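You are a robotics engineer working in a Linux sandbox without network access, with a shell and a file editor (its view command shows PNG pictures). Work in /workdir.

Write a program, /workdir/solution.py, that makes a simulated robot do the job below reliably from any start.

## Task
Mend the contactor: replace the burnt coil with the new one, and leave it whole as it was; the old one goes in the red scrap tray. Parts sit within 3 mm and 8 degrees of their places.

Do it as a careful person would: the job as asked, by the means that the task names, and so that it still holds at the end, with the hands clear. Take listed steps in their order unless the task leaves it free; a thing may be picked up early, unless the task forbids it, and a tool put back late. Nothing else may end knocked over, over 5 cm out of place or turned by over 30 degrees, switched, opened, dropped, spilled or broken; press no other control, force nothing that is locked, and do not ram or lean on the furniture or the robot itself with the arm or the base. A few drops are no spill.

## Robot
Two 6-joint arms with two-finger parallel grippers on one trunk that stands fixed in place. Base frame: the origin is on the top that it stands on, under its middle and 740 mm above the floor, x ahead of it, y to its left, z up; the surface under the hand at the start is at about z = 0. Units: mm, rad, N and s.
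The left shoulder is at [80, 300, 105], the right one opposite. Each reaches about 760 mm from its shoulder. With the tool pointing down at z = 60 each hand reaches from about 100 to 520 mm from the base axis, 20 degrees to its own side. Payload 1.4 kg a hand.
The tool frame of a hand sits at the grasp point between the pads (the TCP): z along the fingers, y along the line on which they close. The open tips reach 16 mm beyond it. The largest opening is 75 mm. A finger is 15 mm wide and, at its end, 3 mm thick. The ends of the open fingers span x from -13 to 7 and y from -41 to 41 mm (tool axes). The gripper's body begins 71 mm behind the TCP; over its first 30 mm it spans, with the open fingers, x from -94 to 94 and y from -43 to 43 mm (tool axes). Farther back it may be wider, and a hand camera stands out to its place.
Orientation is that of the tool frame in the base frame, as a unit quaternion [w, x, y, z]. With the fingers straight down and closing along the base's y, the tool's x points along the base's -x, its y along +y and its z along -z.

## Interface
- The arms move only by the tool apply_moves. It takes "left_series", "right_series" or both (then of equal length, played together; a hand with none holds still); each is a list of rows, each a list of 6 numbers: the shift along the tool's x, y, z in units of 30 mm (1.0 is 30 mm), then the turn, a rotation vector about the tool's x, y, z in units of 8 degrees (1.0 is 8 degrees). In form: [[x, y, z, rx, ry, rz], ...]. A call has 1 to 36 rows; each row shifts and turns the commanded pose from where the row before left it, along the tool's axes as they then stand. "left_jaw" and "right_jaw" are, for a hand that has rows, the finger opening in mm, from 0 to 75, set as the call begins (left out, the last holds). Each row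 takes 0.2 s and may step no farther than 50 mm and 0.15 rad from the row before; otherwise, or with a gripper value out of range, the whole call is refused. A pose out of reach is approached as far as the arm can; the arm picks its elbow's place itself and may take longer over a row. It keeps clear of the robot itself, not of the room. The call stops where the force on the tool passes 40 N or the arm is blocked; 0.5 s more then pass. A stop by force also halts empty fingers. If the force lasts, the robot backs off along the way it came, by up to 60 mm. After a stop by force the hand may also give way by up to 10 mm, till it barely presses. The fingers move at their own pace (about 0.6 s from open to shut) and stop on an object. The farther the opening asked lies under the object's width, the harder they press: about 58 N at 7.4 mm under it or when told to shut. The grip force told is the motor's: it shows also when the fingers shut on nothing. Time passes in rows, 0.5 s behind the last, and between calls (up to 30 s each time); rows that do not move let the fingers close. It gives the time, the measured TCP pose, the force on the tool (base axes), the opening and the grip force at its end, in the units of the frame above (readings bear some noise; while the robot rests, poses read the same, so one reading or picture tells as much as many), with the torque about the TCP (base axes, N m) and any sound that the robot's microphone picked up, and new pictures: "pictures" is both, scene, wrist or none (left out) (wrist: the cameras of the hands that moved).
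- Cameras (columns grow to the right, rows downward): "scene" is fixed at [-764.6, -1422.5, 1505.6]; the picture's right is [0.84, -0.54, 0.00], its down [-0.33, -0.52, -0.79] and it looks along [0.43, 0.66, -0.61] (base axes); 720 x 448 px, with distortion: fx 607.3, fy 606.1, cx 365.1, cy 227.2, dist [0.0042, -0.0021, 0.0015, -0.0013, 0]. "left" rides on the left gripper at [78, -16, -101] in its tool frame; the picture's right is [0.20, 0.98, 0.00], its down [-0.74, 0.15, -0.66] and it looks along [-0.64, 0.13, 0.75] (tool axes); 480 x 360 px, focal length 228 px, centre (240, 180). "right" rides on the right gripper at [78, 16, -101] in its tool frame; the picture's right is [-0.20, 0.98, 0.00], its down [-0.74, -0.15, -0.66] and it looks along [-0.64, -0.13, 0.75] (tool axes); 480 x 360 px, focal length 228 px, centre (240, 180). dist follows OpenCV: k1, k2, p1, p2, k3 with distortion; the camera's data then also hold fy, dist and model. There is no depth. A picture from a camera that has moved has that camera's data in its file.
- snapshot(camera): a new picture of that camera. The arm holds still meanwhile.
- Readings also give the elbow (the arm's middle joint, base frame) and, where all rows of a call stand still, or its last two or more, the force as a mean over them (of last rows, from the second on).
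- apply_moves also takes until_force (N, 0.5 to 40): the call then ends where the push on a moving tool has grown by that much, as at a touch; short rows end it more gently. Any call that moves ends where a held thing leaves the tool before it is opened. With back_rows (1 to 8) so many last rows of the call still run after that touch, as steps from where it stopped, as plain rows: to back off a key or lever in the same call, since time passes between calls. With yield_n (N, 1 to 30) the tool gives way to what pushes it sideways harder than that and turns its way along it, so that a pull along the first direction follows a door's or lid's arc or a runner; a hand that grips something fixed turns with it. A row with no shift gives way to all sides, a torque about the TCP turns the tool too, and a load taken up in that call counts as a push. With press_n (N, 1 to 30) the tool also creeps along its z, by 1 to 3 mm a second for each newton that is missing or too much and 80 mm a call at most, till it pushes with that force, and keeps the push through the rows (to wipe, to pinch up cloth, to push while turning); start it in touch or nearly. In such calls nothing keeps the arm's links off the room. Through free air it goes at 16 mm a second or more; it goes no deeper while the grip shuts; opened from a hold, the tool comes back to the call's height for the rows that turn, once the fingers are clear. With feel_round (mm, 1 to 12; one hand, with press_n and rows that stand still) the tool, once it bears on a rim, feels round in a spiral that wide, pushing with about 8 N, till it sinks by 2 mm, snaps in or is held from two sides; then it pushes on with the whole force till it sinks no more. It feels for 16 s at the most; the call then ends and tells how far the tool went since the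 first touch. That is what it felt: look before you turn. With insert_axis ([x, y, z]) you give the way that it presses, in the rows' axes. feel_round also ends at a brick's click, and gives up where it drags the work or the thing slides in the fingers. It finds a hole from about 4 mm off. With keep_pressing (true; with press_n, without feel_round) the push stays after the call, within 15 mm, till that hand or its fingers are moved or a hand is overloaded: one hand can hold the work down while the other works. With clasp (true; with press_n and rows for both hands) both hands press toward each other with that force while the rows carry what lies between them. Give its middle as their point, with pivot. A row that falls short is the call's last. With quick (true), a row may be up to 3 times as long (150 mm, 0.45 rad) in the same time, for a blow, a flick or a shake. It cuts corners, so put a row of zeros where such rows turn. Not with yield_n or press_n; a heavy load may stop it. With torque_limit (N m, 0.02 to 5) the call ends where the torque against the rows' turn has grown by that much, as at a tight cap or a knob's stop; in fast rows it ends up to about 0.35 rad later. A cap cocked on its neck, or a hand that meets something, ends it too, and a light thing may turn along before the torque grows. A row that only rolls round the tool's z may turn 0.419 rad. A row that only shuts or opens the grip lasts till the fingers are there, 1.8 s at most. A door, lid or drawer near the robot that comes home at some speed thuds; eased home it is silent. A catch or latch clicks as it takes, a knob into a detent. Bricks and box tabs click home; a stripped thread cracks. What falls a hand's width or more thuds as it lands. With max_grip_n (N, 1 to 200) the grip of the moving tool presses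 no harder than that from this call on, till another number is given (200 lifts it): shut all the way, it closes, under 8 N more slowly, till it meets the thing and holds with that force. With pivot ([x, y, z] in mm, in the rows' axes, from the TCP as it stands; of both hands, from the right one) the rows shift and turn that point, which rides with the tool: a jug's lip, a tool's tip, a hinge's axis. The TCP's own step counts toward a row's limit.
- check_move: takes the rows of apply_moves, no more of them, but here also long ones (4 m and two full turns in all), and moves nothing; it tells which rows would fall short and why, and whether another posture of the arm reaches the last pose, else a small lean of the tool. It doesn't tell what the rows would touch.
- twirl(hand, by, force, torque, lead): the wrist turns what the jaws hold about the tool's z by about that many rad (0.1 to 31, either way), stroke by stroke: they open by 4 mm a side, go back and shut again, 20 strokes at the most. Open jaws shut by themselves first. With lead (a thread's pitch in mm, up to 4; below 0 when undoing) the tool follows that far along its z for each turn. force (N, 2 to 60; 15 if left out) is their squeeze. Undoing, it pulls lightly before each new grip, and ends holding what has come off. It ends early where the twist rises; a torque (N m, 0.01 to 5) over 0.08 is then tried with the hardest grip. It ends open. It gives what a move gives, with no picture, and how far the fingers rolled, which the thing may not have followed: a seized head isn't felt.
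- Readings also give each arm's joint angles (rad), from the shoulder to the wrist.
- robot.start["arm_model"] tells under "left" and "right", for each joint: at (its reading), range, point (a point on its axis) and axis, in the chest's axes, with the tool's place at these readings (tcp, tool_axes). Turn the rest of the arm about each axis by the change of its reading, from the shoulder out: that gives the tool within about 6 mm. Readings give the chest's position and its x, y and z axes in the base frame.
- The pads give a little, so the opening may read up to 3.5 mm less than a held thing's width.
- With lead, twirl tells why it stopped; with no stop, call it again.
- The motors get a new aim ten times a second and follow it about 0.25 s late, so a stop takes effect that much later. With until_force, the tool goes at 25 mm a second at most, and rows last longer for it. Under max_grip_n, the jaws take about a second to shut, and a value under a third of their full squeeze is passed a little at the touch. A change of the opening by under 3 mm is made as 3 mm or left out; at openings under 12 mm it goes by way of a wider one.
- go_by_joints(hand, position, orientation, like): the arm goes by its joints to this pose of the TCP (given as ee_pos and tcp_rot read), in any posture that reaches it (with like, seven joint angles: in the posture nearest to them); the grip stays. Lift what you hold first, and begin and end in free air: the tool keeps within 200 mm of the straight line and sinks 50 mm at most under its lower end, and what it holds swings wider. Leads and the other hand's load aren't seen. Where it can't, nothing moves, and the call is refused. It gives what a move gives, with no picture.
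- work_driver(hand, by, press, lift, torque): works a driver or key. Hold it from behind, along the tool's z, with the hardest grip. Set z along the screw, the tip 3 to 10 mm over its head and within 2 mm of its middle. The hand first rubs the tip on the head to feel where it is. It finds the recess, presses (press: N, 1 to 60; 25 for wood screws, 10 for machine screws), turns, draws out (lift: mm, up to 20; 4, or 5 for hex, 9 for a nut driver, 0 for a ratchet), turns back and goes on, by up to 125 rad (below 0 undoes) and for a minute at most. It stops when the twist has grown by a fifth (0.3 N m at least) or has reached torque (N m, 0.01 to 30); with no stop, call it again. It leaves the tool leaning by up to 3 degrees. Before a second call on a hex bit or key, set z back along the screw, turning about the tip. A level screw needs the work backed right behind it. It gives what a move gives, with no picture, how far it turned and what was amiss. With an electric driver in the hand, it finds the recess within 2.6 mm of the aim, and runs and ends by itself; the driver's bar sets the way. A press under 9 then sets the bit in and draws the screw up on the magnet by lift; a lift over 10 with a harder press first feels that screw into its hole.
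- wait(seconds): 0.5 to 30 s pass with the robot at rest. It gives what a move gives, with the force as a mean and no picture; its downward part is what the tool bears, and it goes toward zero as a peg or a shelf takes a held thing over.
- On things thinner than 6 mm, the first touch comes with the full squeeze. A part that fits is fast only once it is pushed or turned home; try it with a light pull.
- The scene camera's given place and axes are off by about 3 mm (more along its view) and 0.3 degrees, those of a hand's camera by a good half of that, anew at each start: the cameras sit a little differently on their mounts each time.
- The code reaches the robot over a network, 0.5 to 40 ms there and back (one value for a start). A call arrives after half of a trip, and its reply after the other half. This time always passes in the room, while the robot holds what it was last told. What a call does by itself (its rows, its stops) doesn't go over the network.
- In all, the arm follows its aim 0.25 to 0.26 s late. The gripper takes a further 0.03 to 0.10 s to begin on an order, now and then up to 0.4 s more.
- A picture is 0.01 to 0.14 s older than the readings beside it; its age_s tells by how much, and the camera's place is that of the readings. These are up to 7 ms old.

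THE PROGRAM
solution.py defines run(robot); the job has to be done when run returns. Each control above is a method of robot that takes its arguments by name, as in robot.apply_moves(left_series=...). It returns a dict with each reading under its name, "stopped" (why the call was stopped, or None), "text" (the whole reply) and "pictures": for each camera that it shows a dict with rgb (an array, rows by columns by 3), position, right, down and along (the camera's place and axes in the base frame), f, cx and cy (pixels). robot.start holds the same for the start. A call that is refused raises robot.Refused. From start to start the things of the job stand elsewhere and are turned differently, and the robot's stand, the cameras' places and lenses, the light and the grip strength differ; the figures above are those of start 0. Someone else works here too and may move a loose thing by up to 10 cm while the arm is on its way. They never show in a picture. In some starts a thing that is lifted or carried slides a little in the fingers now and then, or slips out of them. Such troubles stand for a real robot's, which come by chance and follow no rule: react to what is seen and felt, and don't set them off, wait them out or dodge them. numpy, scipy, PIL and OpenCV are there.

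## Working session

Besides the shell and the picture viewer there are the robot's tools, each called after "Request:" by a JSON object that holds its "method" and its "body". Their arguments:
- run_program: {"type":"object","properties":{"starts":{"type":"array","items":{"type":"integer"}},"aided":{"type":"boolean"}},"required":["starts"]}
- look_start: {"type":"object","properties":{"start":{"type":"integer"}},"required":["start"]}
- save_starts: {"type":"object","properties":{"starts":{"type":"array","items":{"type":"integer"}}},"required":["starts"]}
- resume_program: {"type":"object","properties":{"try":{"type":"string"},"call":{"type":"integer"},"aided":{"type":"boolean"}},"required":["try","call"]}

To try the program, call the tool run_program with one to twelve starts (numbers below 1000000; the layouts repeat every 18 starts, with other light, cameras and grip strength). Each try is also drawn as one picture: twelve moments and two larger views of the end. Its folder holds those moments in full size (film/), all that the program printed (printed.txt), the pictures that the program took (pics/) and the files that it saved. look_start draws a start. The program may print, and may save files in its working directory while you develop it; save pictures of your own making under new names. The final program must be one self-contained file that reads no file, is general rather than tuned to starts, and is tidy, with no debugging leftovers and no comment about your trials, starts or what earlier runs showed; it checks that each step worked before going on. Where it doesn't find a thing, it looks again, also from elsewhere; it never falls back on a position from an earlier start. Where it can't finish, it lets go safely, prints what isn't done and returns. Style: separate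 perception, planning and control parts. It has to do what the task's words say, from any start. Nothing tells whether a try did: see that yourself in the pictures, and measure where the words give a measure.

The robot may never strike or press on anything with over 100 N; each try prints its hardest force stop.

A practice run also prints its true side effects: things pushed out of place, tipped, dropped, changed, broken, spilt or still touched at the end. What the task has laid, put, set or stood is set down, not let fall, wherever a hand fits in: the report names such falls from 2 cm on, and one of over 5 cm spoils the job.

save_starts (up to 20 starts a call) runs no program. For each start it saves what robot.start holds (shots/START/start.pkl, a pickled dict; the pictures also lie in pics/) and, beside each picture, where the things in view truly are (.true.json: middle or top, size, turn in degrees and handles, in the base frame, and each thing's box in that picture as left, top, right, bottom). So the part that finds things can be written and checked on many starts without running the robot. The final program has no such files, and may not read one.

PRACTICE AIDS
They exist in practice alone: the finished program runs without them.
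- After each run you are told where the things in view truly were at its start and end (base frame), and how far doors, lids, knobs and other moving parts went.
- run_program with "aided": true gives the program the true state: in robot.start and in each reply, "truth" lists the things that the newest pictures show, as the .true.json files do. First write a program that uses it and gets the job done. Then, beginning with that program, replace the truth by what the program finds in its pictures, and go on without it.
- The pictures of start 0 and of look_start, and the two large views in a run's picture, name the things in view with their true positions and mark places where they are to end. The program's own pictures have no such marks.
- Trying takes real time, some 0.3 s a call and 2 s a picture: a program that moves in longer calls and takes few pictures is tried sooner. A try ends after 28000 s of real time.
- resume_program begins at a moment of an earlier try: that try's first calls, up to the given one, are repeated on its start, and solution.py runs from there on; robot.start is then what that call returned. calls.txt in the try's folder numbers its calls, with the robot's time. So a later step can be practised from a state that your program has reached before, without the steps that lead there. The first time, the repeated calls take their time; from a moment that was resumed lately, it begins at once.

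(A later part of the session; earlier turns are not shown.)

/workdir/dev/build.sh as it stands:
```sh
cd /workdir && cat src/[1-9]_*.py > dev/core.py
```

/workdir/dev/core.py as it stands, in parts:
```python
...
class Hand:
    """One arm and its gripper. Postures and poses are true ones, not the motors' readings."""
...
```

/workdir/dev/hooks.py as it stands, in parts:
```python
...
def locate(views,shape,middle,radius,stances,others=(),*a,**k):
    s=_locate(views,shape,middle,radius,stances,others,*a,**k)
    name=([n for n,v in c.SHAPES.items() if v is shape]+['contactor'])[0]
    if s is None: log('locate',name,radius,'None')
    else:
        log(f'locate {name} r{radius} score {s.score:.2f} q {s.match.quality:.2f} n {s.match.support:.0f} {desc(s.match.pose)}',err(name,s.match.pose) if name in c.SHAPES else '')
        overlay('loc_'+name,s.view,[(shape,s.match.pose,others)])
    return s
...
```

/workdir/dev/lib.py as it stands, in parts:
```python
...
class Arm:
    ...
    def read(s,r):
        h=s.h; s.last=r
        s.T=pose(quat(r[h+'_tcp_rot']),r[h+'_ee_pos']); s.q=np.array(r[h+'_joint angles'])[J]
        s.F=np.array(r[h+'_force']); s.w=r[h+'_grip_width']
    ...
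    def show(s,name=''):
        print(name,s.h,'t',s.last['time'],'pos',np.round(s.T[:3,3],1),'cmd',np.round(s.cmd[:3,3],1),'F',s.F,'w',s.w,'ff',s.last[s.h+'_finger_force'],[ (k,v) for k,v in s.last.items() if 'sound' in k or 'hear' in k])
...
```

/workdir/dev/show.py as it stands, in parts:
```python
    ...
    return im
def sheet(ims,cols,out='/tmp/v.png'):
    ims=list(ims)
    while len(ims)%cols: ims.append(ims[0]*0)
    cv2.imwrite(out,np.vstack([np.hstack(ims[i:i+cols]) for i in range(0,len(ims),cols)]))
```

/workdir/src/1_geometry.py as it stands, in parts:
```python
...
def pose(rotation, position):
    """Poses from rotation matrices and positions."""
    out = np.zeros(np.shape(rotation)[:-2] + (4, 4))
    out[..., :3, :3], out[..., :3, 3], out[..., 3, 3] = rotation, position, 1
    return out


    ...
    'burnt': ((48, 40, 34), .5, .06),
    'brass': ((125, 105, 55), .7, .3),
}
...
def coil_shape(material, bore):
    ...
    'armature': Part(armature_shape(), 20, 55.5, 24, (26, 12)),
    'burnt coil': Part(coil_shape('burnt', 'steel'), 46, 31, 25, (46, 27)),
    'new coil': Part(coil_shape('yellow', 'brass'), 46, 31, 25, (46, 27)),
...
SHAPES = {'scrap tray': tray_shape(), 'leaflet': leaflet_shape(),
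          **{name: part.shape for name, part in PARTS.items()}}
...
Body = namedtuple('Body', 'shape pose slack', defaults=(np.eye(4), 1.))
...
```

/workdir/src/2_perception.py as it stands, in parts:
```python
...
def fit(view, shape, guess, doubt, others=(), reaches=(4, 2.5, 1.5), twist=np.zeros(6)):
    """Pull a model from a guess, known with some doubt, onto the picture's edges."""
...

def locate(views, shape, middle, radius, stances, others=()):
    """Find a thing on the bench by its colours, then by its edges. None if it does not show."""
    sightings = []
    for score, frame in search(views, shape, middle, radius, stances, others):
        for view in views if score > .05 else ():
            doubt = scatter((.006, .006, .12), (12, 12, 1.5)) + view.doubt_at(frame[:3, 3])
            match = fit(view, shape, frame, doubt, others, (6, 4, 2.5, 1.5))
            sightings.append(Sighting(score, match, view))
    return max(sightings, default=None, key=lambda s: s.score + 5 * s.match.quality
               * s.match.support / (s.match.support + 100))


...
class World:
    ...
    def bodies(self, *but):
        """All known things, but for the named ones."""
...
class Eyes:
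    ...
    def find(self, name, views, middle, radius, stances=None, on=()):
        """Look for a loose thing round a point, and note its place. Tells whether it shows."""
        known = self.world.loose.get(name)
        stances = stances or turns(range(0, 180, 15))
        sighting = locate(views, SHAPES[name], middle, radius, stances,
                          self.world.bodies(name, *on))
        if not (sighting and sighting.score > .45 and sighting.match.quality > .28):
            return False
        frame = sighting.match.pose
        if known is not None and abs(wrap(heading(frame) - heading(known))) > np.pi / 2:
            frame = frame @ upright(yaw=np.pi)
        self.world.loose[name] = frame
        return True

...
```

View /workdir/runs/010_start3/film.png

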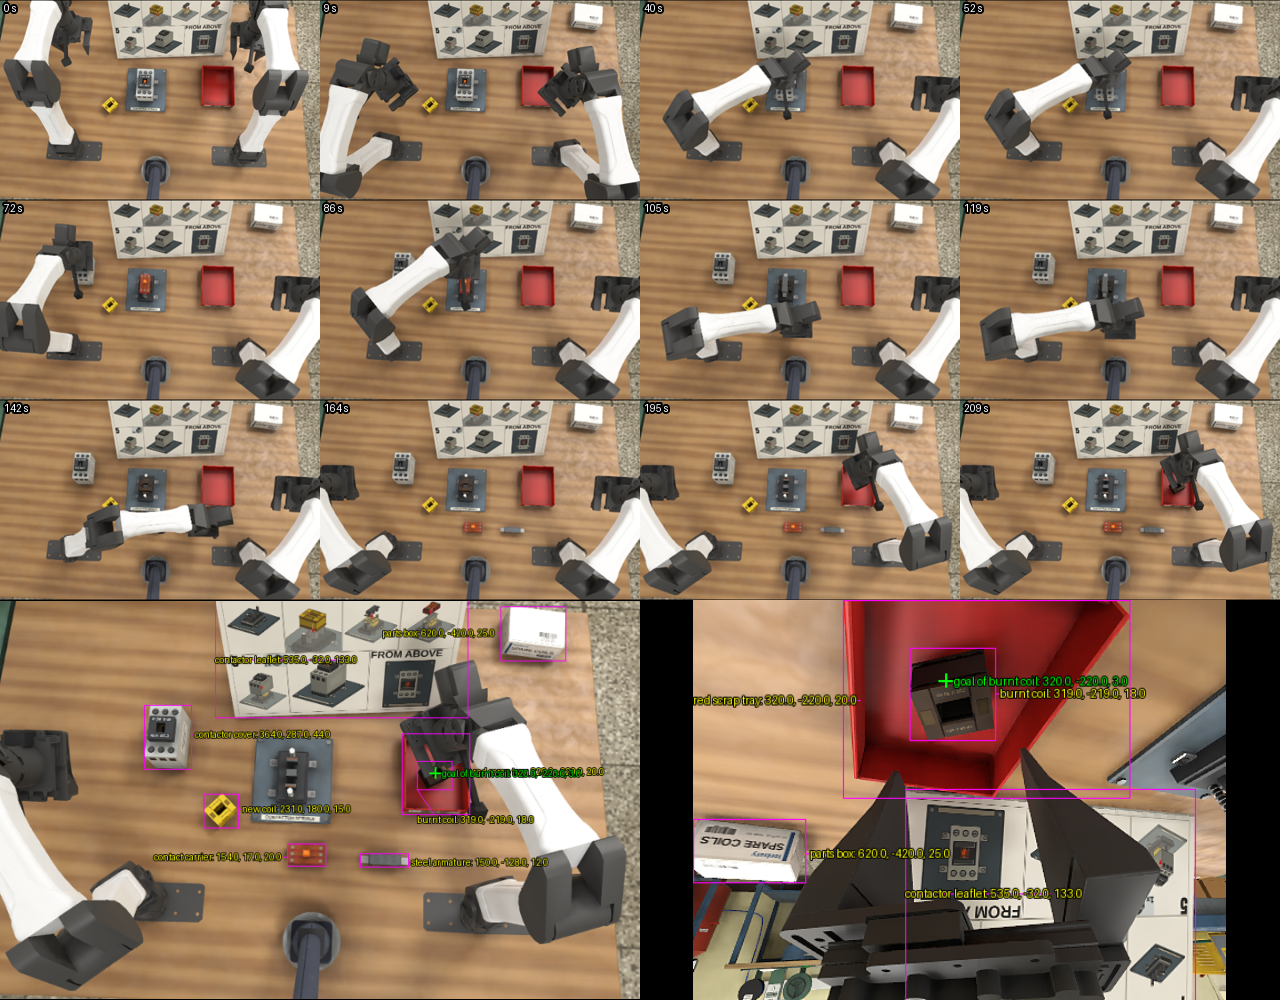

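```bash
cd /workdir; cat > dev/ov.py <<'EOF'
import sys,glob,cv2,numpy as np
# usage: ov.py run pattern [pattern...] [-cN] [-kSCALE]
run=sys.argv[1]; cols=2; k=1; pats=[]
for a in sys.argv[2:]:
    if a.startswith('-c'): cols=int(a[2:])
    elif a.startswith('-k'): k=float(a[2:])
    else: pats.append(a)
d=glob.glob(f'/workdir/runs/{run}*')[0] if not run.startswith('/') else run
fs=[f for p in pats for f in sorted(glob.glob(f'{d}/ov/{p}*'))]
ims=[]
for f in fs:
    im=cv2.imread(f); im=cv2.resize(im,(int(960*k),int(720*k)),interpolation=cv2.INTER_AREA)
    cv2.putText(im,f.split('/')[-1][:-4],(5,18),0,.55,(255,255,255),2); ims.append(im)
while len(ims)%cols: ims.append(ims[0]*0)
cv2.imwrite('/tmp/v.png',np.vstack([np.hstack(ims[i:i+cols]) for i in range(0,len(ims),cols)]))
print(len(fs))
EOF
python dev/ov.py 010 116_loc 107_held 055_held 077_held -k0.8; ls runs/010_start3 runs/010_start3/pics | head -40
```

```text
4
runs/010_start3:
calls.txt
film
film.png
log.txt
ov
pics
printed.txt
solution.py

runs/010_start3/pics:
000_left.json
000_left.png
000_right.json
000_right.png
000_scene.json
000_scene.png
004_scene.json
004_scene.png
005_right.json
005_right.png
006_left.json
006_left.png
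011_left.json
011_left.png
015_left.json
015_left.png
018_left.json
018_left.png
039_left.json
039_left.png
049_left.json
049_left.png
054_left.json
054_left.png
057_left.json
057_left.png
060_left.json
060_left.png
069_left.json
```

View /tmp/v.png

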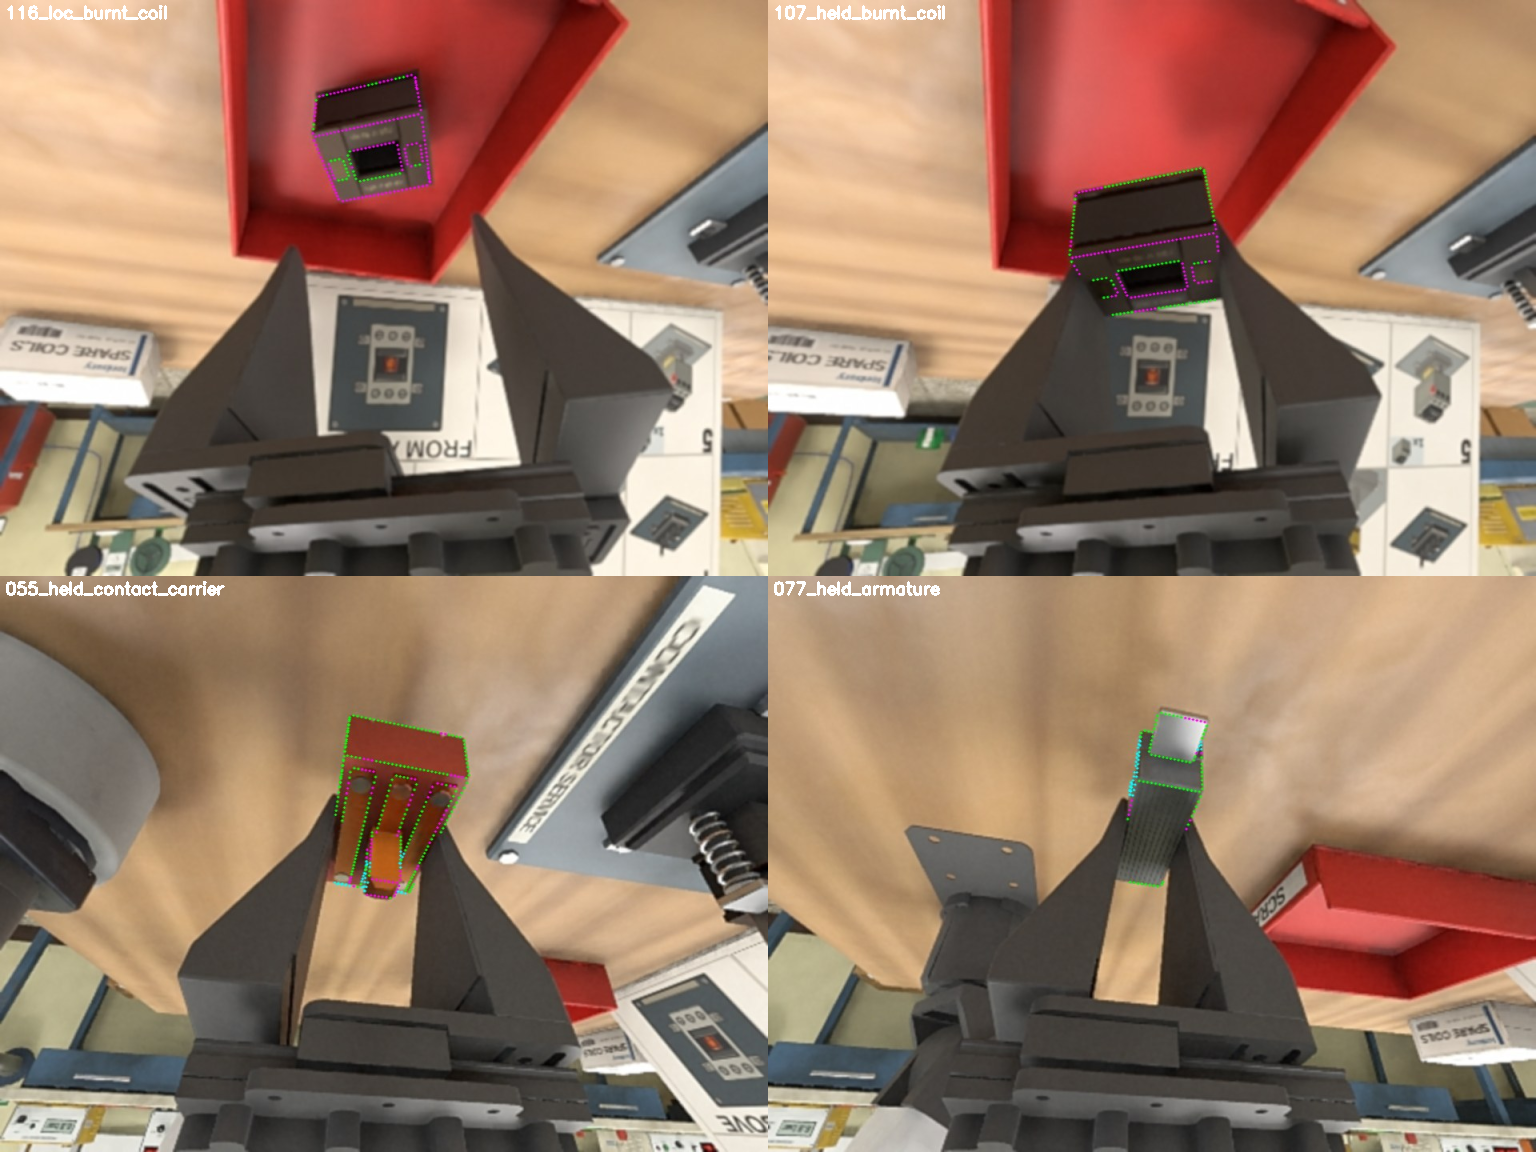

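```bash
cd /workdir; python - <<'EOF'
import re
p='src/2_perception.py'; s=open(p).read()
s=s.replace('''def locate(views, shape, middle, radius, stances, others=()):
    """Find a thing on the bench by its colours, then by its edges. None if it does not show."""''','''def locate(views, shape, middle, radius, stances, others=(), ground=()):
    """Find a thing by its colours, then by its edges. None if it does not show."""''')
s=s.replace("match = fit(view, shape, frame, doubt, others, (6, 4, 2.5, 1.5))","match = fit(view, shape, frame, doubt, [*others, *ground], (6, 4, 2.5, 1.5))")
s=s.replace('''        sighting = locate(views, SHAPES[name], middle, radius, stances,
                          self.world.bodies(name, *on))''','''        sighting = locate(views, SHAPES[name], middle, radius, stances, self.world.bodies(name, *on),
                          [Body(SHAPES[thing], self.world.pose(thing), 0) for thing in on])''')
open(p,'w').write(s)
p='src/1_geometry.py'; s=open(p).read()
s=s.replace("coil_shape('burnt', 'steel')","coil_shape('burnt', 'hole')").replace("    'brass':","    'hole': ((22, 20, 19), .6, .06),\n    'brass':")
open(p,'w').write(s)
EOF
cat >> dev/hooks.py <<'EOF'
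S.moves=[]
_send=c.Hand._send
def send(self,commands,**o):
    r0,c0=self.reading.copy(),self.command.copy()
    try: return _send(self,commands,**o)
    finally:
        S.moves.append(dict(n=S.n,side=self.side,r0=r0,c0=c0,cmds=np.array(commands),c1=self.command.copy(),r1=self.reading.copy(),opt=o,load=self.load,fr=getattr(self,'friction',np.zeros((2,6))).copy()))
        pickle.dump(S.moves,open('moves.pkl','wb'))
c.Hand._send=send
EOF
sh dev/build.sh
```

```text
(no output)
```

Request:
{"method": "run_program", "body": {"starts": [3], "aided": true}}

```text
start 3: the program ran to its end; ended at 391 s after 247 calls; force stops 0; side effects: ct cover is still touched; picture: runs/011_start3/film.png
truly, at the start (base frame, mm): new coil middle [231.0, 180.0, 15.0], turned -43.0 degrees; contact carrier middle [300.0, 50.0, 91.0], turned -90.0 degrees; contactor cover middle [300.0, 50.0, 70.0], turned -90.0 degrees; red scrap tray top [320.0, -220.0, 3.0], turned -90.0 degrees; red scrap tray middle [320.0, -220.0, 20.0], turned -90.0 degrees; parts box middle [620.0, -420.0, 25.0], turned -96.0 degrees; contactor leaflet middle [535.0, -32.0, 133.0], turned -86.0 degrees
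truly, at the end (base frame, mm): new coil middle [300.0, 50.0, 46.0], turned -90.0 degrees; contact carrier middle [300.0, 49.0, 91.0], turned -90.0 degrees; contactor cover middle [299.0, 49.0, 167.0], turned -91.0 degrees; burnt coil middle [338.0, -220.0, 18.0], turned -59.0 degrees; red scrap tray top [320.0, -220.0, 3.0], turned -90.0 degrees; contactor leaflet middle [535.0, -32.0, 133.0], turned -86.0 degrees; red scrap tray middle [320.0, -220.0, 20.0], turned -90.0 degrees; parts box middle [620.0, -420.0, 25.0], turned -96.0 degrees
done: cover to the bench
done: contact carrier to the bench
done: armature to the bench
done: burnt coil to the scrap tray
done: new coil to the contactor
done: armature to the contactor
done: contact carrier to the contactor
v/shim.py", line 57, in g
    try: r=f(self,*a,**k)
           ~^^^^^^^^^^^^^
  File "/workdir/dev/core.py", line 1531, in bring
    self.fit_in(plan.hand, plan.target)
    ~~~~~~~~~~~^^^^^^^^^^^^^^^^^^^^^^^^
  File "/workdir/dev/shim.py", line 57, in g
    try: r=f(self,*a,**k)
           ~^^^^^^^^^^^^^
  File "/workdir/dev/core.py", line 1509, in fit_in
    self.line_up(hand, turn, gate)
    ~~~~~~~~~~~~^^^^^^^^^^^^^^^^^^
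  File "/workdir/dev/shim.py", line 57, in g
    try: r=f(self,*a,**k)
           ~^^^^^^^^^^^^^
  File "/workdir/dev/core.py", line 1489, in line_up
    raise Trouble(f'the {hand.load} and its seat do not both show')
core.Trouble: the cover and its seat do not both show

calls 247 time 391 cpu 49
```

```bash
cd /workdir; d=$(ls -d runs/*|tail -1); awk '/bring new coil/{f=1} f' $d/log.txt | cut -c1-220 | sed 's/  */ /g' | head -260
```

```text
[111 t 199.1] > bring new coil contactor
[111 t 199.1] > take new coil contactor
[111 t 199.1] > approach new coil contactor
[111 t 199.1] plan new coil->contactor cost 3.2 left w46 grip-tilt 15 final=True target [297.76 51.77 31. ] yaw 0.6 tilt 0.0
[111 t 199.1] plan new coil->contactor cost 3.5 left w46 grip-tilt 10 final=True target [297.76 51.77 31. ] yaw 0.6 tilt 0.0
[111 t 199.1] > park
[111 t 199.1] > travel right
[112 t 203.5] move right 13r d=[ 150.32 -135.92 -153.9 ] -> [ 212.9 -402.6 185. ] F[ 0.4 0.3 -0.9] w67.1 g0.0 
[114 t 205.0] move left 4r d=[ 0. -0. -0.] {'left_jaw': 68.0} -> [214.3 404.9 184.5] F[0.6 0.3 0.8] w68.6 g0.0 
[114 t 205.0] > travel left
[115 t 208.2] move left 13r d=[ 87.36 -196.01 109.55] -> [232.6 175.1 74. ] F[0.5 0.1 0.9] w68.6 g0.1 
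[115 t 208.2] > look_at new coil left
[116 t 208.2] snapshot left
[116 t 208.2] view left anchored=True q=0.64 n=253 innov [ 0.38 0.99 -0.34] [-2.22 -1.06 0.94] True C=[297.52 52.32 0. ] yaw 0.6 tilt 0.0
[116 t 208.2] locate new coil r25 score 1.52 q 0.64 n 214 [229.05 181.12 -1.93] yaw 47.4 tilt 0.6 ERR [-2.06 1.02 -1.85] yaw 0.4
[116 t 208.2] > go
[117 t 210.4] move left 5r d=[ 4.35 -2.94 13.61] -> [234.3 170.1 59.9] F[ 0.4 -0.1 0.6] w68.6 g0.0 
[118 t 211.8] move left 4r d=[-0.94 4.9 -0.56] -> [233. 174.9 58.1] F[ 0. 0.1 -1. ] w68.6 g0.0 
[118 t 211.8] > look_at new coil left
[119 t 211.8] snapshot left
[119 t 211.8] view left anchored=True q=0.61 n=260 innov [0.25 0.08 0.27] [ 1. 0.71 -0.59] True C=[297.52 52.33 0. ] yaw 0.6 tilt 0.0
[119 t 211.8] locate new coil r25 score 1.66 q 0.72 n 228 [228.99 181.33 -1.8 ] yaw 47.3 tilt 0.9 ERR [-2.21 1.21 -1.73] yaw 0.3
[119 t 211.8] > feel_down
[120 t 215.1] move left 10r d=[ 8.46 -3.53 31.69] {'until_force': 6} -> [235.8 171.9 27. ] F[0.2 0.2 0.4] w68.6 g0.1 
[120 t 215.1] > look_at new coil left
[121 t 215.1] snapshot left
[121 t 215.1] view left anchored=True q=0.58 n=279 innov [-0.07 -0.19 0.07] [-0.28 -0.96 -0.8 ] True C=[297.49 52.27 0. ] yaw 0.6 tilt 0.0
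[121 t 215.1] locate new coil r25 score 1.30 q 0.57 n 251 [228.26 181.47 -1. ] yaw 47.0 tilt 1.1 ERR [-3. 1.35 -0.93] yaw -0.0
[121 t 215.1] > go 1.2
[122 t 217.1] move left 4r d=[-0.71 5.1 -2.17] -> [232.6 173.9 26.8] F[ 1.2 -0.1 -0.9] w68.6 g0.0 
[122 t 217.1] > grasp new coil 46
[123 t 218.7] move left 4r d=[0. 0. 0.] {'left_jaw': 36.0} -> [231.7 174.6 26.5] F[ 1.3 -0.8 -0.5] w45.2 g55.5 
[123 t 218.7] > draw_up 30 False left
[123 t 218.7] > go 3 14
[124 t 220.4] move left 6r d=[ -7.91 -5.23 -32.39] -> [231.3 175.4 53.7] F[ 1.5 0.8 -1.9] w45.2 g56.1 
[124 t 220.4] > fit_in left
[124 t 220.4] > travel left
[125 t 223.9] move left 15r d=[ -7.81 -147.93 -35.43] -> [298.4 42.4 105.1] F[ 0.8 -0.1 0.1] w45.2 g55.8 
[125 t 223.9] > line_up 46 left
[126 t 223.9] snapshot left
[126 t 223.9] view left anchored=True q=0.75 n=393 innov [ 0.05 -0.6 0.07] [ 1.4 -0.92 -0.08] True C=[297.19 52.57 0. ] yaw 0.6 tilt 0.0
[126 t 223.9] held new coil q 0.56 n 210 change [ 0.19 -0.18 -0.35] [-0.58 -0.89 0.35] rel [-1.95 -1.04 78.42] [ 0.11 0.12 -0.45] ERR [-3.71 2.49 1.49] yaw 0.1
[126 t 223.9] > go 0.7
[127 t 226.1] move left 4r d=[-3.21 1.62 -0.32] -> [299.9 43.5 103.7] F[-0.3 -0.1 -0.8] w45.2 g55.3 
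[128 t 227.4] move left 4r d=[-4.19 -1.83 -6.36] -> [300.6 43.5 105.3] F[-0.9 1. -1.7] w45.2 g55.4 
[129 t 227.4] snapshot left
[129 t 227.4] view left anchored=True q=0.79 n=387 innov [-0.26 -0.33 0.07] [1.32 1.57 1.34] True C=[297.13 52.7 0. ] yaw 0.6 tilt 0.0
[129 t 227.4] held new coil q 0.57 n 211 change [ 0.04 -0.02 -0.12] [ 0.1 -0. 0.06] rel [-0.68 -1.03 77.23] [ 0.23 0.15 -0.22] ERR [-2.5 3.61 0.31] yaw 0.4
[129 t 227.4] > go 0.7
[130 t 229.1] move left 4r d=[1.07 2.31 0.63] -> [301.1 43.5 104.3] F[ 0.9 -1.4 -1.3] w45.2 g55.4 
[131 t 230.4] move left 4r d=[-0.04 1.53 -1.15] -> [301.3 43.8 104.6] F[ 1.1 -1. 0.1] w45.2 g55.5 
[132 t 231.7] move left 4r d=[-0.82 2.05 -0.25] -> [301.4 46. 106.4] F[-0.2 0.1 -1.1] w45.2 g55.3 
[133 t 233.1] move left 4r d=[ 1.35 -6.16 3.03] -> [300.5 44.4 105.2] F[-2.1 2.1 -2.5] w45.2 g55.8 
[134 t 233.1] snapshot left
[134 t 233.1] view left anchored=True q=0.74 n=401 innov [ 0.16 -0.1 0.07] [-0.83 -0.99 -0.64] True C=[297.12 52.74 0. ] yaw 0.6 tilt 0.0
[134 t 233.1] held new coil q 0.57 n 211 change [-0.24 0.1 -0.06] [-0.09 -0.07 0.08] rel [-0.08 0.44 78.51] [-0.35 0.02 -0.35] ERR [-2.97 3.27 1.58] yaw 0.2
[134 t 233.1] > feel_down
[135 t 235.8] move left 9r d=[ 7.23 2.15 23.66] {'until_force': 6} -> [301.2 43.2 85.9] F[ 0.3 0.2 -0.4] w45.2 g56.0 
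[135 t 235.8] > line_up 27 left
[136 t 235.8] snapshot left
[136 t 235.8] view left anchored=True q=0.76 n=438 innov [-0.27 -0.24 -0.2 ] [-0.54 -0.21 0.71] True C=[297.12 52.8 0. ] yaw 0.6 tilt 0.0
[136 t 235.8] held new coil q 0.56 n 212 change [-0.08 0.12 -0.07] [ 0.05 -0.05 -0.19] rel [ 1.46 -0.14 58.28] [-0.07 -0.07 0.43] ERR [-2.44 2.7 0.36] yaw 0.0
[136 t 235.8] > go 0.7
[137 t 237.5] move left 4r d=[ 0.75 -0.09 -4.68] -> [301.1 43.5 84.1] F[ 1.1 -1.3 0. ] w45.2 g55.7 
[138 t 238.8] move left 4r d=[-1.57 -1.99 -7.23] -> [298.6 45.1 85.2] F[-0.1 0.6 -2.2] w45.2 g55.6 
[139 t 240.1] move left 4r d=[-3.99 -2.91 -0.24] -> [300.6 42.5 87.5] F[-1.6 1.7 -2.7] w45.2 g55.6 
[140 t 241.4] move left 4r d=[2.61 3.96 4.18] -> [301.9 42.8 87.2] F[ 1.6 -1.7 -0.9] w45.2 g56.1 
[141 t 241.4] snapshot left
[141 t 241.4] view left anchored=True q=0.76 n=435 innov [-0.26 -0.24 0.1 ] [0.89 0.54 0.64] True C=[297.11 52.83 0. ] yaw 0.6 tilt 0.0
[141 t 241.4] held new coil q 0.54 n 212 change [-0.04 -0.1 -0.11] [ 0.01 0.01 -0.06] rel [ 1.26 -1.57 59.21] [-0.45 -0.37 -0.09] ERR [-2.71 3.39 0.28] yaw 0.5
[141 t 241.4] > go 0.7
[142 t 243.1] move left 4r d=[-0.32 0.4 1.79] -> [300.3 43.8 87.1] F[-0.7 1.2 -0.7] w45.2 g55.8 
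[143 t 244.5] move left 4r d=[-0.42 -0.39 0.47] -> [300.8 44. 87.3] F[-1. 1.9 -1.7] w45.2 g55.6 
[144 t 245.8] move left 4r d=[-0.44 -0.68 -0.44] -> [301.4 42.9 88.3] F[-1.8 1.2 -2.6] w45.2 g56.1 
[145 t 247.1] move left 4r d=[ 0.18 1.54 -1.63] -> [302.6 42.7 88.1] F[ 1.1 -1.4 -0.5] w45.2 g56.2 
[146 t 247.1] snapshot left
[146 t 247.1] view left anchored=True q=0.78 n=434 innov [-0.05 -0.06 0.01] [ 0.21 0.68 -0.78] True C=[297.09 52.85 0. ] yaw 0.6 tilt 0.0
[146 t 247.1] held new coil q 0.55 n 210 change [-0.08 0.06 -0.06] [ 0.03 -0.01 -0.02] rel [ 1.79 -2.02 59.98] [-0.34 -0.21 0.05] ERR [-3.15 2.94 0.05] yaw 0.6
[146 t 247.1] > go 0.7
[147 t 248.8] move left 4r d=[ 2.22 2.81 -0.59] -> [300.1 44.6 86.7] F[ 0.2 -0.8 -1.2] w45.2 g56.1 
[148 t 250.2] move left 4r d=[-2.98 -2.18 1.55] -> [300.5 45. 86.5] F[-1.3 0.6 -1.7] w45.2 g55.3 
[149 t 251.5] move left 4r d=[-0.36 -1.7 -1.2 ] -> [301.9 44.1 89.3] F[-1.3 1.8 -1.9] w45.2 g55.8 
[150 t 252.8] move left 4r d=[4.6 3.47 5.03] -> [300.6 43.7 87.8] F[ 0. 0.3 -0.7] w45.2 g55.1 
[151 t 252.8] snapshot left
[151 t 252.8] view left anchored=True q=0.66 n=431 innov [-0.06 -0.02 -0.12] [ 0.14 -0.01 -0.48] True C=[297.09 52.85 0. ] yaw 0.6 tilt 0.0
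[151 t 252.8] held new coil q 0.55 n 212 change [0.02 0.03 0.01] [-0.05 -0.01 0.02] rel [-0.85 -0.54 60.02] [ 0.13 0.16 -0.04] ERR [-3.71 3.27 0.09] yaw -0.4
[151 t 252.8] > go 0.7
[152 t 254.5] move left 4r d=[-5.1 -0.49 -4.09] -> [302.9 44.5 87.5] F[ 0.4 -1.9 0. ] w45.2 g55.4 
[153 t 255.8] move left 4r d=[ 3.89 0.86 -0.74] -> [301.4 44.5 86.7] F[ 0.6 -1.8 -0.9] w45.2 g56.0 
[154 t 255.8] snapshot left
[154 t 255.8] view left anchored=True q=0.78 n=440 innov [-0.12 -0.05 -0.08] [-0.74 -0.21 0.79] True C=[297.08 52.86 0. ] yaw 0.6 tilt 0.0
[154 t 255.8] held new coil q 0.56 n 212 change [-0.08 -0.06 -0.03] [ 0.09 -0.02 -0.09] rel [ 0.81 0.31 58.93] [0.05 0. 0.02] ERR [-3.11 3.16 0.01] yaw 0.6
[154 t 255.8] > feel_down
[155 t 258.7] move left 10r d=[ 8.86 -1.52 30.33] {'until_force': 6} -> [300.3 44.2 60.6] F[-0.9 0.4 -0.1] w45.2 g55.8 
[155 t 258.7] > bear_down
[156 t 260.1] move left 4r d=[1.14 0.05 3.83] -> [300.5 43.8 59. ] F[-1.1 0.9 0.9] w45.2 g55.9 
[157 t 261.4] move left 4r d=[1.14 0.05 3.83] -> [300.5 43.7 58.8] F[ 0. -0.8 3.8] w45.2 g55.9 
[158 t 261.4] snapshot left
[158 t 261.4] view left anchored=True q=0.78 n=515 innov [-0.07 -0.19 -0.09] [-0.37 -0.47 -0.75] True C=[297.07 52.88 0. ] yaw 0.6 tilt 0.0
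[158 t 261.4] held new coil q 0.54 n 194 change [-0.22 0.01 -0.04] [ 0.05 -0.08 0.08] rel [ 0.51 -0.17 31.79] [-0.26 -0.02 -0.06] ERR [-3.43 2.79 0.87] yaw 0.5
[158 t 261.4] > release
[159 t 263.3] move left 5r d=[-2.04 -0.68 -6.01] -> [300.3 43.5 59. ] F[0.1 0.8 1.8] w45.2 g55.9 
[160 t 264.8] move left 4r d=[-0. 0. 0.] {'left_jaw': 67.0} -> [300.8 44. 59. ] F[0. 0.2 0.7] w67.3 g0.0 
[160 t 264.8] > go 5
[161 t 266.9] move left 8r d=[-18.17 -2.99 -54.39] -> [301.6 43.3 108. ] F[-0.1 0.8 -0.5] w67.3 g0.0 
[162 t 266.9] snapshot left
[162 t 266.9] view left anchored=True q=0.81 n=435 innov [0.01 0.25 0.1 ] [-0.06 0.55 1.38] True C=[297.03 52.92 0. ] yaw 0.6 tilt 0.0
[162 t 266.9] seated new coil q 0.70 n 204 rel [ 0.91 -0.22 0.21] [-0.15 -0.36 0.21] ERR [-3.15 2.75 0.29] yaw 0.8
[162 t 266.9] > bring armature contactor
[162 t 266.9] > take armature contactor
[162 t 266.9] > approach armature contactor
[162 t 266.9] plan armature->contactor cost 2.5 left w20 grip-tilt 15 final=True target [297.03 52.92 55.5 ] yaw 0.6 tilt 0.0
[162 t 266.9] plan armature->contactor cost 3.1 left w20 grip-tilt 10 final=True target [297.03 52.92 55.5 ] yaw 0.6 tilt 0.0
[162 t 266.9] > park
[162 t 266.9] > travel right
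[164 t 269.1] move left 4r d=[0. 0. 0.] {'left_jaw': 42.0} -> [301.6 42.9 108.5] F[-0.3 -0.1 -0.8] w42.4 g0.1 
[164 t 269.1] > travel left
[165 t 273.9] move left 21r d=[ 8.31 -233.76 43.72] -> [ 143.8 -137.8 72.5] F[-0.6 -2.1 0.6] w42.4 g0.1 
[165 t 273.9] > look_at armature left
[166 t 273.9] snapshot left
[166 t 273.9] view left anchored=False q=0.00 n=0 innov [0. 0. 0.] [0. 0. 0.] None C=[297.03 52.92 0. ] yaw 0.6 tilt 0.0
[166 t 273.9] locate armature r25 score 2.32 q 0.71 n 123 [ 148.91 -126.71 0.64] yaw -89.6 tilt 0.7 ERR [-0.05 -0.56 0.14] yaw 1.4
[166 t 273.9] > go
[167 t 275.7] move left 5r d=[10.42 2.06 16.52] -> [ 143.4 -133.6 52.5] F[-0.5 -1.6 0.6] w42.4 g0.1 
[168 t 277.1] move left 4r d=[-1.71 -0.01 -1.52] -> [ 143. -133.3 52.5] F[-0.6 1.3 -1.3] w42.4 g0.0 
[169 t 278.4] move left 4r d=[-3.76 1.11 -2.96] -> [ 143.8 -136.1 57.1] F[-0.4 1.2 -1.2] w42.4 g0.0 
[169 t 278.4] > look_at armature left
[170 t 278.4] snapshot left
[170 t 278.4] view left anchored=False q=0.00 n=0 innov [0. 0. 0.] [0. 0. 0.] None C=[297.03 52.92 0. ] yaw 0.6 tilt 0.0
[170 t 278.4] locate armature r25 score 2.34 q 0.71 n 134 [ 150.5 -126.33 1.37] yaw -89.6 tilt 1.0 ERR [ 1.55 -0.14 0.87] yaw 1.4
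[170 t 278.4] > feel_down
[171 t 281.2] move left 10r d=[14.13 0.85 30.36] {'until_force': 6} -> [ 145.3 -134.3 35.1] F[0.4 0. 1.4] w42.4 g0.0 
[171 t 281.2] > look_at armature left
[172 t 281.2] snapshot left
[172 t 281.2] view left anchored=False q=0.00 n=0 innov [0. 0. 0.] [0. 0. 0.] None C=[297.03 52.92 0. ] yaw 0.6 tilt 0.0
[172 t 281.2] locate armature r25 score 2.23 q 0.77 n 134 [ 149.8 -126.53 2.02] yaw -89.8 tilt 0.2 ERR [ 0.84 -0.53 1.52] yaw 1.2
[172 t 281.2] > go 1.2
[173 t 282.9] move left 4r d=[-0.95 -1.13 2.58] -> [ 143.8 -133.1 27.4] F[-0.5 3.2 -0.5] w42.4 g0.0 
[174 t 284.2] move left 4r d=[-2.91 0.98 -0.72] -> [ 145.1 -136.4 29.7] F[-0.7 2.8 -1. ] w42.4 g0.0 
[174 t 284.2] > grasp armature 20
[175 t 285.8] move left 4r d=[ 0. 0. -0.] {'left_jaw': 10.0} -> [ 144.9 -136.8 29.3] F[-1. 1.8 0.2] w19.6 g52.6 
[175 t 285.8] > draw_up 30 False left
[175 t 285.8] > go 3 14
[176 t 287.5] move left 6r d=[-12.27 -0.61 -39.49] -> [ 144.3 -133.3 52.9] F[ 0.2 0.6 -2.8] w19.6 g53.6 
[177 t 288.8] move left 4r d=[-6.54 0.51 -5.06] -> [ 144.8 -136.5 60.4] F[-0.1 -0.9 -1.6] w19.6 g53.1 
[177 t 288.8] > fit_in left
[177 t 288.8] > travel left
[178 t 293.6] move left 21r d=[ 22.14 229.41 -51.61] -> [299.4 44. 107.5] F[ 0.9 -1.6 -0.5] w19.6 g53.3 
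[178 t 293.6] > line_up 26 left
[179 t 293.6] snapshot left
[179 t 293.6] view left anchored=True q=0.84 n=407 innov [0.07 0.09 0.2 ] [1.18 1.08 0.27] True C=[297.04 52.92 0. ] yaw 0.6 tilt 0.0
[179 t 293.6] held armature q 0.71 n 109 change [0.13 0.28 0.29] [ 0.64 -1.06 1.13] rel [-1.92 -1.4 81.49] [-0.25 0.72 -0.19] ERR [-1.72 2.56 -1.01] yaw 0.4
[179 t 293.6] > go 0.7
[180 t 295.7] move left 4r d=[-1.92 0.67 0.73] -> [301.2 44.9 106.6] F[ 1.9 -1.2 -1.3] w19.6 g53.6 
[181 t 297.0] move left 4r d=[ 1.95 2.05 -1.71] -> [300.4 46.4 107.4] F[ 0.9 -1.4 -0.7] w19.6 g53.2 
[182 t 298.3] move left 4r d=[-1.91 -3.33 1.87] -> [300.3 46. 107.2] F[ 0.8 0.8 -1.5] w19.6 g53.2 
[183 t 299.7] move left 4r d=[-0.94 -0.62 0.03] -> [301. 44.9 109.1] F[-0.9 1.2 -2.4] w19.6 g53.1 
[184 t 299.7] snapshot left
[184 t 299.7] view left anchored=True q=0.81 n=402 innov [ 0.05 0.12 -0.09] [-0.25 -0.33 -0.55] True C=[297.05 52.92 0. ] yaw 0.6 tilt 0.0
[184 t 299.7] held armature q 0.70 n 109 change [-0.08 0.09 -0.11] [-0.15 -0.09 0.13] rel [ 0.67 0.03 83.27] [-0.15 -0.16 -0.07] ERR [-1.31 2.99 -1.23] yaw 0.5
[184 t 299.7] > feel_down
[185 t 302.1] move left 8r d=[ 7.68 1.52 19.91] {'until_force': 6} -> [301.3 43.4 93.5] F[-0.6 0.2 -0.7] w19.6 g53.1 
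[185 t 302.1] > line_up 12 left
[186 t 302.1] snapshot left
[186 t 302.1] view left anchored=True q=0.74 n=439 innov [-0.12 0.31 -0.04] [-0.13 -0.83 -0.47] True C=[297.03 52.95 0. ] yaw 0.6 tilt 0.0
[186 t 302.1] held armature q 0.73 n 109 change [0.19 0.05 0.01] [-0.09 0.07 0.18] rel [ 0.03 -0.8 68.1 ] [ 0.03 -0.2 0.09] ERR [-2.98 3.15 -0.4 ] yaw 0.7
[186 t 302.1] > feel_down
[187 t 304.1] move left 6r d=[ 2.36 0.38 10.29] {'until_force': 6} -> [301.9 44.6 81.2] F[ 0.4 -0.7 -0.9] w19.6 g52.9 
[187 t 304.1] > bear_down
[188 t 305.5] move left 4r d=[1.08 0.08 3.85] -> [302.4 44.2 80.9] F[-0.6 -0.5 1.8] w19.6 g52.5 
[189 t 306.8] move left 4r d=[1.08 0.08 3.85] -> [302.5 44.1 80.8] F[ 0.2 -0.8 5.5] w19.6 g52.7 
[190 t 306.8] snapshot left
[190 t 306.8] view left anchored=True q=0.72 n=456 innov [-0. 0.2 0.05] [ 0.28 0.81 -0.97] True C=[297.01 52.97 0. ] yaw 0.6 tilt 0.0
[190 t 306.8] held armature q 0.73 n 108 change [ 0.12 0.19 -0.01] [-0.31 -0.09 0.21] rel [ 0.08 -0.78 55.91] [-0.02 0.21 0.07] ERR [-2.85 3.19 -0.59] yaw 0.7
[190 t 306.8] > release
[191 t 308.7] move left 5r d=[-2.61 -0.92 -6.62] -> [302.6 44.2 81.1] F[-1.2 1.3 1.4] w19.6 g53.1 
[192 t 310.2] move left 4r d=[ 0. 0. -0.] {'left_jaw': 41.0} -> [303.7 41.9 81.6] F[-1.4 0. -0.3] w40.7 g0.0 
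[192 t 310.2] > go 5
[193 t 312.1] move left 7r d=[-17.24 -4.65 -48.88] -> [305.8 41. 123.9] F[ 0.1 0.4 -1.2] w40.7 g0.0 
[194 t 312.1] snapshot left
[194 t 312.1] view left anchored=True q=0.84 n=330 innov [ 0.01 -0. 0.04] [-0.43 0.24 1.92] True C=[296.96 53.02 0. ] yaw 0.6 tilt 0.0
[194 t 312.1] seated armature q 0.71 n 126 rel [ 1.09 -0.16 -1.69] [ 0.16 -0.36 -0.16] ERR [-2.02 2.85 -1.69] yaw 0.4
[194 t 312.1] > bring contact carrier contactor
[194 t 312.1] > take contact carrier contactor
[194 t 312.1] > approach contact carrier contactor
[194 t 312.1] plan contact carrier->contactor cost 1.6 left w36 grip-tilt 15 final=True target [296.96 53.02 71. ] yaw 0.6 tilt 0.0
[194 t 312.1] plan contact carrier->contactor cost 1.8 left w36 grip-tilt 20 final=True target [296.96 53.02 71. ] yaw 0.6 tilt 0.0
[194 t 312.1] > park
[194 t 312.1] > travel right
[196 t 314.4] move left 4r d=[ 0. 0. -0.] {'left_jaw': 58.0} -> [305.9 41.2 125.9] F[-0.4 0.7 -1.4] w57.6 g0.0 
[196 t 314.4] > travel left
[197 t 319.1] move left 21r d=[ 104.5 -115.99 20.62] -> [152. 7.3 87.1] F[-0.3 -1. 0.8] w57.6 g0.1 
[197 t 319.1] > look_at contact carrier left
[198 t 319.1] snapshot left
[198 t 319.1] view left anchored=True q=0.70 n=496 innov [-0.03 0.12 0.09] [-0.88 0.37 -0.57] True C=[296.9 53.1 0. ] yaw 0.6 tilt 0.0
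[198 t 319.1] locate contact carrier r25 score 1.12 q 0.74 n 378 [151.56 20.42 0.63] yaw -89.4 tilt 0.6 ERR [-3.3 1.56 -0.12] yaw 0.6
[198 t 319.1] > go
[199 t 321.6] move left 5r d=[ 6.99 0.64 14.83] -> [152.7 9.4 72. ] F[-0.8 -0.5 -0.3] w57.6 g0.0 
[200 t 323.0] move left 4r d=[ 6.02 -1.1 -2.88] -> [151.5 13.7 68.9] F[ 0.4 -0.8 0.4] w57.6 g0.1 
[201 t 324.3] move left 4r d=[-11.12 -0.82 -5.09] -> [151.2 11.4 71.3] F[ 0.6 0.9 -0.7] w57.6 g0.0 
[201 t 324.3] > look_at contact carrier left
[202 t 324.3] snapshot left
[202 t 324.3] view left anchored=True q=0.70 n=510 innov [-0.13 -0.04 -0.02] [-0.32 -0.72 0.73] True C=[296.85 53.12 0. ] yaw 0.6 tilt 0.0
[202 t 324.3] locate contact carrier r25 score 1.50 q 0.71 n 364 [151.21 20.61 0.75] yaw -89.5 tilt 0.8 ERR [-3.56 1.73 0. ] yaw 0.5
[202 t 324.3] > feel_down
[203 t 328.2] move left 15r d=[19.31 -0.31 51.5 ] {'until_force': 6} -> [150.1 9.5 26.8] F[-0.7 -0.4 0.9] w57.6 g0.0 
[203 t 328.2] > look_at contact carrier left
[204 t 328.2] snapshot left
[204 t 328.2] view left anchored=True q=0.66 n=534 innov [ 0.13 -0.19 0.3 ] [ 0.86 1.63 -0.3 ] True C=[296.97 53.06 0. ] yaw 0.6 tilt 0.0
[204 t 328.2] locate contact carrier r25 score 1.34 q 0.69 n 384 [151.42 20.35 0.6 ] yaw -89.4 tilt 0.8 ERR [-3.35 1.45 -0.15] yaw 0.6
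[204 t 328.2] > go 1.2
[205 t 330.5] move left 4r d=[3.54 4.8 1.23] -> [151.7 11.7 23. ] F[-0.6 -0.6 0.1] w57.6 g0.1 
[206 t 331.9] move left 4r d=[-4.52 -2.15 -3.7 ] -> [150.4 12.7 24.2] F[0.1 1.5 0.2] w57.6 g0.1 
[207 t 333.2] move left 4r d=[-2.99 0.75 0.38] -> [151.3 10.5 25.8] F[0. 0.5 0.4] w57.6 g0.1 
[207 t 333.2] > grasp contact carrier 36
[208 t 334.7] move left 4r d=[-0. -0. -0.] {'left_jaw': 26.0} -> [151.6 10.5 25.8] F[0.3 0.8 0.9] w35.1 g55.2 
[208 t 334.7] > draw_up 30 False left
[208 t 334.7] > go 3 14
[209 t 336.5] move left 6r d=[ -8.04 -3.07 -33.19] -> [148.7 13.3 52. ] F[ 0.3 0.7 -0.9] w35.1 g54.7 
[210 t 337.8] move left 4r d=[-2.49 2.92 -2.32] -> [150.5 11.1 56.6] F[-0.2 -0.6 -1.4] w35.1 g54.5 
[210 t 337.8] > fit_in left
[210 t 337.8] > travel left
[211 t 342.7] move left 22r d=[-92.33 119.87 -41.92] -> [300.6 47.1 123.6] F[ 0.3 -0.8 0.4] w35.1 g54.7 
[211 t 342.7] > line_up 26 left
[212 t 342.7] snapshot left
[212 t 342.7] view left anchored=True q=0.86 n=293 innov [ 0.07 -0.02 -0.21] [ 0.23 -0.27 -0.53] True C=[296.97 53.1 0. ] yaw 0.6 tilt 0.0
[212 t 342.7] held contact carrier q 0.59 n 284 change [ 0.18 -0.79 -0.09] [-0.48 -1.39 0.25] rel [-0.58 1.13 99.74] [ 0.01 -0.41 0.05] ERR [-2.76 3.22 -1.01] yaw 0.6
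[212 t 342.7] > go 0.7
[213 t 344.9] move left 4r d=[-0.09 -1.11 0.36] -> [300.4 47.9 122.6] F[-2.4 2.2 -0.8] w35.1 g54.3 
[214 t 346.3] move left 4r d=[ 0.12 -3.16 -1.01] -> [300. 46.2 123.3] F[-1.2 1.6 -1. ] w35.1 g55.0 
[215 t 347.6] move left 4r d=[-3.39 1.21 -0.04] -> [302.7 45.8 123.8] F[-0.2 0.3 -1.1] w35.1 g54.7 
[216 t 348.9] move left 4r d=[ 3.23 2.56 -0.23] -> [301.6 46.1 123.7] F[ 0.3 0.5 -0.6] w35.1 g54.4 
[217 t 348.9] snapshot left
[217 t 348.9] view left anchored=True q=0.86 n=303 innov [ 0.09 -0.1 -0.16] [-0.12 -0.32 0.03] True C=[296.98 53.09 0. ] yaw 0.6 tilt 0.0
[217 t 348.9] held contact carrier q 0.60 n 286 change [ 0.04 0.09 -0.01] [ 0. 0. -0.07] rel [ 0.84 0.33 99.72] [0.03 0.07 0.17] ERR [-3.16 2.42 -1.03] yaw 0.8
[217 t 348.9] > go 0.7
[218 t 350.6] move left 4r d=[ 0.31 0.13 -1.81] -> [301.2 46.5 122.7] F[ 1. -0.8 -0.7] w35.1 g55.0 
[219 t 351.9] move left 4r d=[ 1.08 -2.81 -2.42] -> [300.2 45.4 123.1] F[ 0.7 -1.5 -1.3] w35.1 g54.5 
[220 t 351.9] snapshot left
[220 t 351.9] view left anchored=True q=0.86 n=293 innov [-0.08 -0.06 -0.15] [-0.69 -1.16 0.36] True C=[296.99 53.09 0. ] yaw 0.6 tilt 0.0
[220 t 351.9] held contact carrier q 0.60 n 284 change [-0.05 -0.1 -0. ] [-0.03 0. 0.1 ] rel [ 0.35 0.94 99.11] [ 0.1 -0.03 0.12] ERR [-3.68 2.99 -0.64] yaw 0.7
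[220 t 351.9] > go 0.7
[221 t 353.7] move left 4r d=[-0.4 -1.74 0.23] -> [299.9 45.2 123.1] F[ 0.6 0.1 -1.4] w35.1 g54.6 
[222 t 355.0] move left 4r d=[-0.31 -1.65 0.22] -> [299.8 45. 123. ] F[-0.5 0.8 -1.3] w35.1 g54.4 
[223 t 355.0] snapshot left
[223 t 355.0] view left anchored=True q=0.85 n=310 innov [ 0.01 -0.01 -0.08] [-0.6 -0.48 0.14] True C=[296.99 53.08 0. ] yaw 0.6 tilt 0.0
[223 t 355.0] held contact carrier q 0.59 n 286 change [-0.06 0.05 -0.03] [-0.01 -0.01 -0.01] rel [ 0.06 0.63 99.01] [-0. 0.08 -0.01] ERR [-2.93 2.71 -0.74] yaw 0.6
[223 t 355.0] > feel_down
[224 t 357.5] move left 8r d=[ 7.17 2.88 20.89] {'until_force': 6} -> [300.2 44.3 107.2] F[ 0.2 1.2 -1.1] w35.1 g54.6 
[224 t 357.5] > line_up 13 left
[225 t 357.5] snapshot left
[225 t 357.5] view left anchored=True q=0.83 n=366 innov [ 0.14 -0.09 0.07] [-0.04 0.85 -0.73] True C=[296.99 53.07 0. ] yaw 0.6 tilt 0.0
[225 t 357.5] held contact carrier q 0.60 n 283 change [ 0.17 0.14 -0.01] [ 0.09 0.01 -0.2 ] rel [ 0.56 -0.14 83.32] [-0.03 0.03 0.21] ERR [-3.43 2.95 -1.43] yaw 0.8
[225 t 357.5] > feel_down
[226 t 359.6] move left 6r d=[ 2.6 0.28 11.23] {'until_force': 6} -> [299.5 43.4 97.7] F[ 0.4 0.7 -0.6] w35.1 g54.3 
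[226 t 359.6] > bear_down
[227 t 360.9] move left 4r d=[1.03 0.08 3.87] -> [299.4 43.3 95.3] F[ 0.7 -0.5 2.2] w35.1 g54.3 
[228 t 362.3] move left 4r d=[1.03 0.08 3.87] -> [299.4 43.2 95.1] F[ 0.1 -0.1 5.1] w35.1 g54.6 
[229 t 362.3] snapshot left
[229 t 362.3] view left anchored=True q=0.83 n=405 innov [ 0.1 -0.18 -0.1 ] [-0.16 -0.34 -0.89] True C=[297. 53.07 0. ] yaw 0.6 tilt 0.0
```

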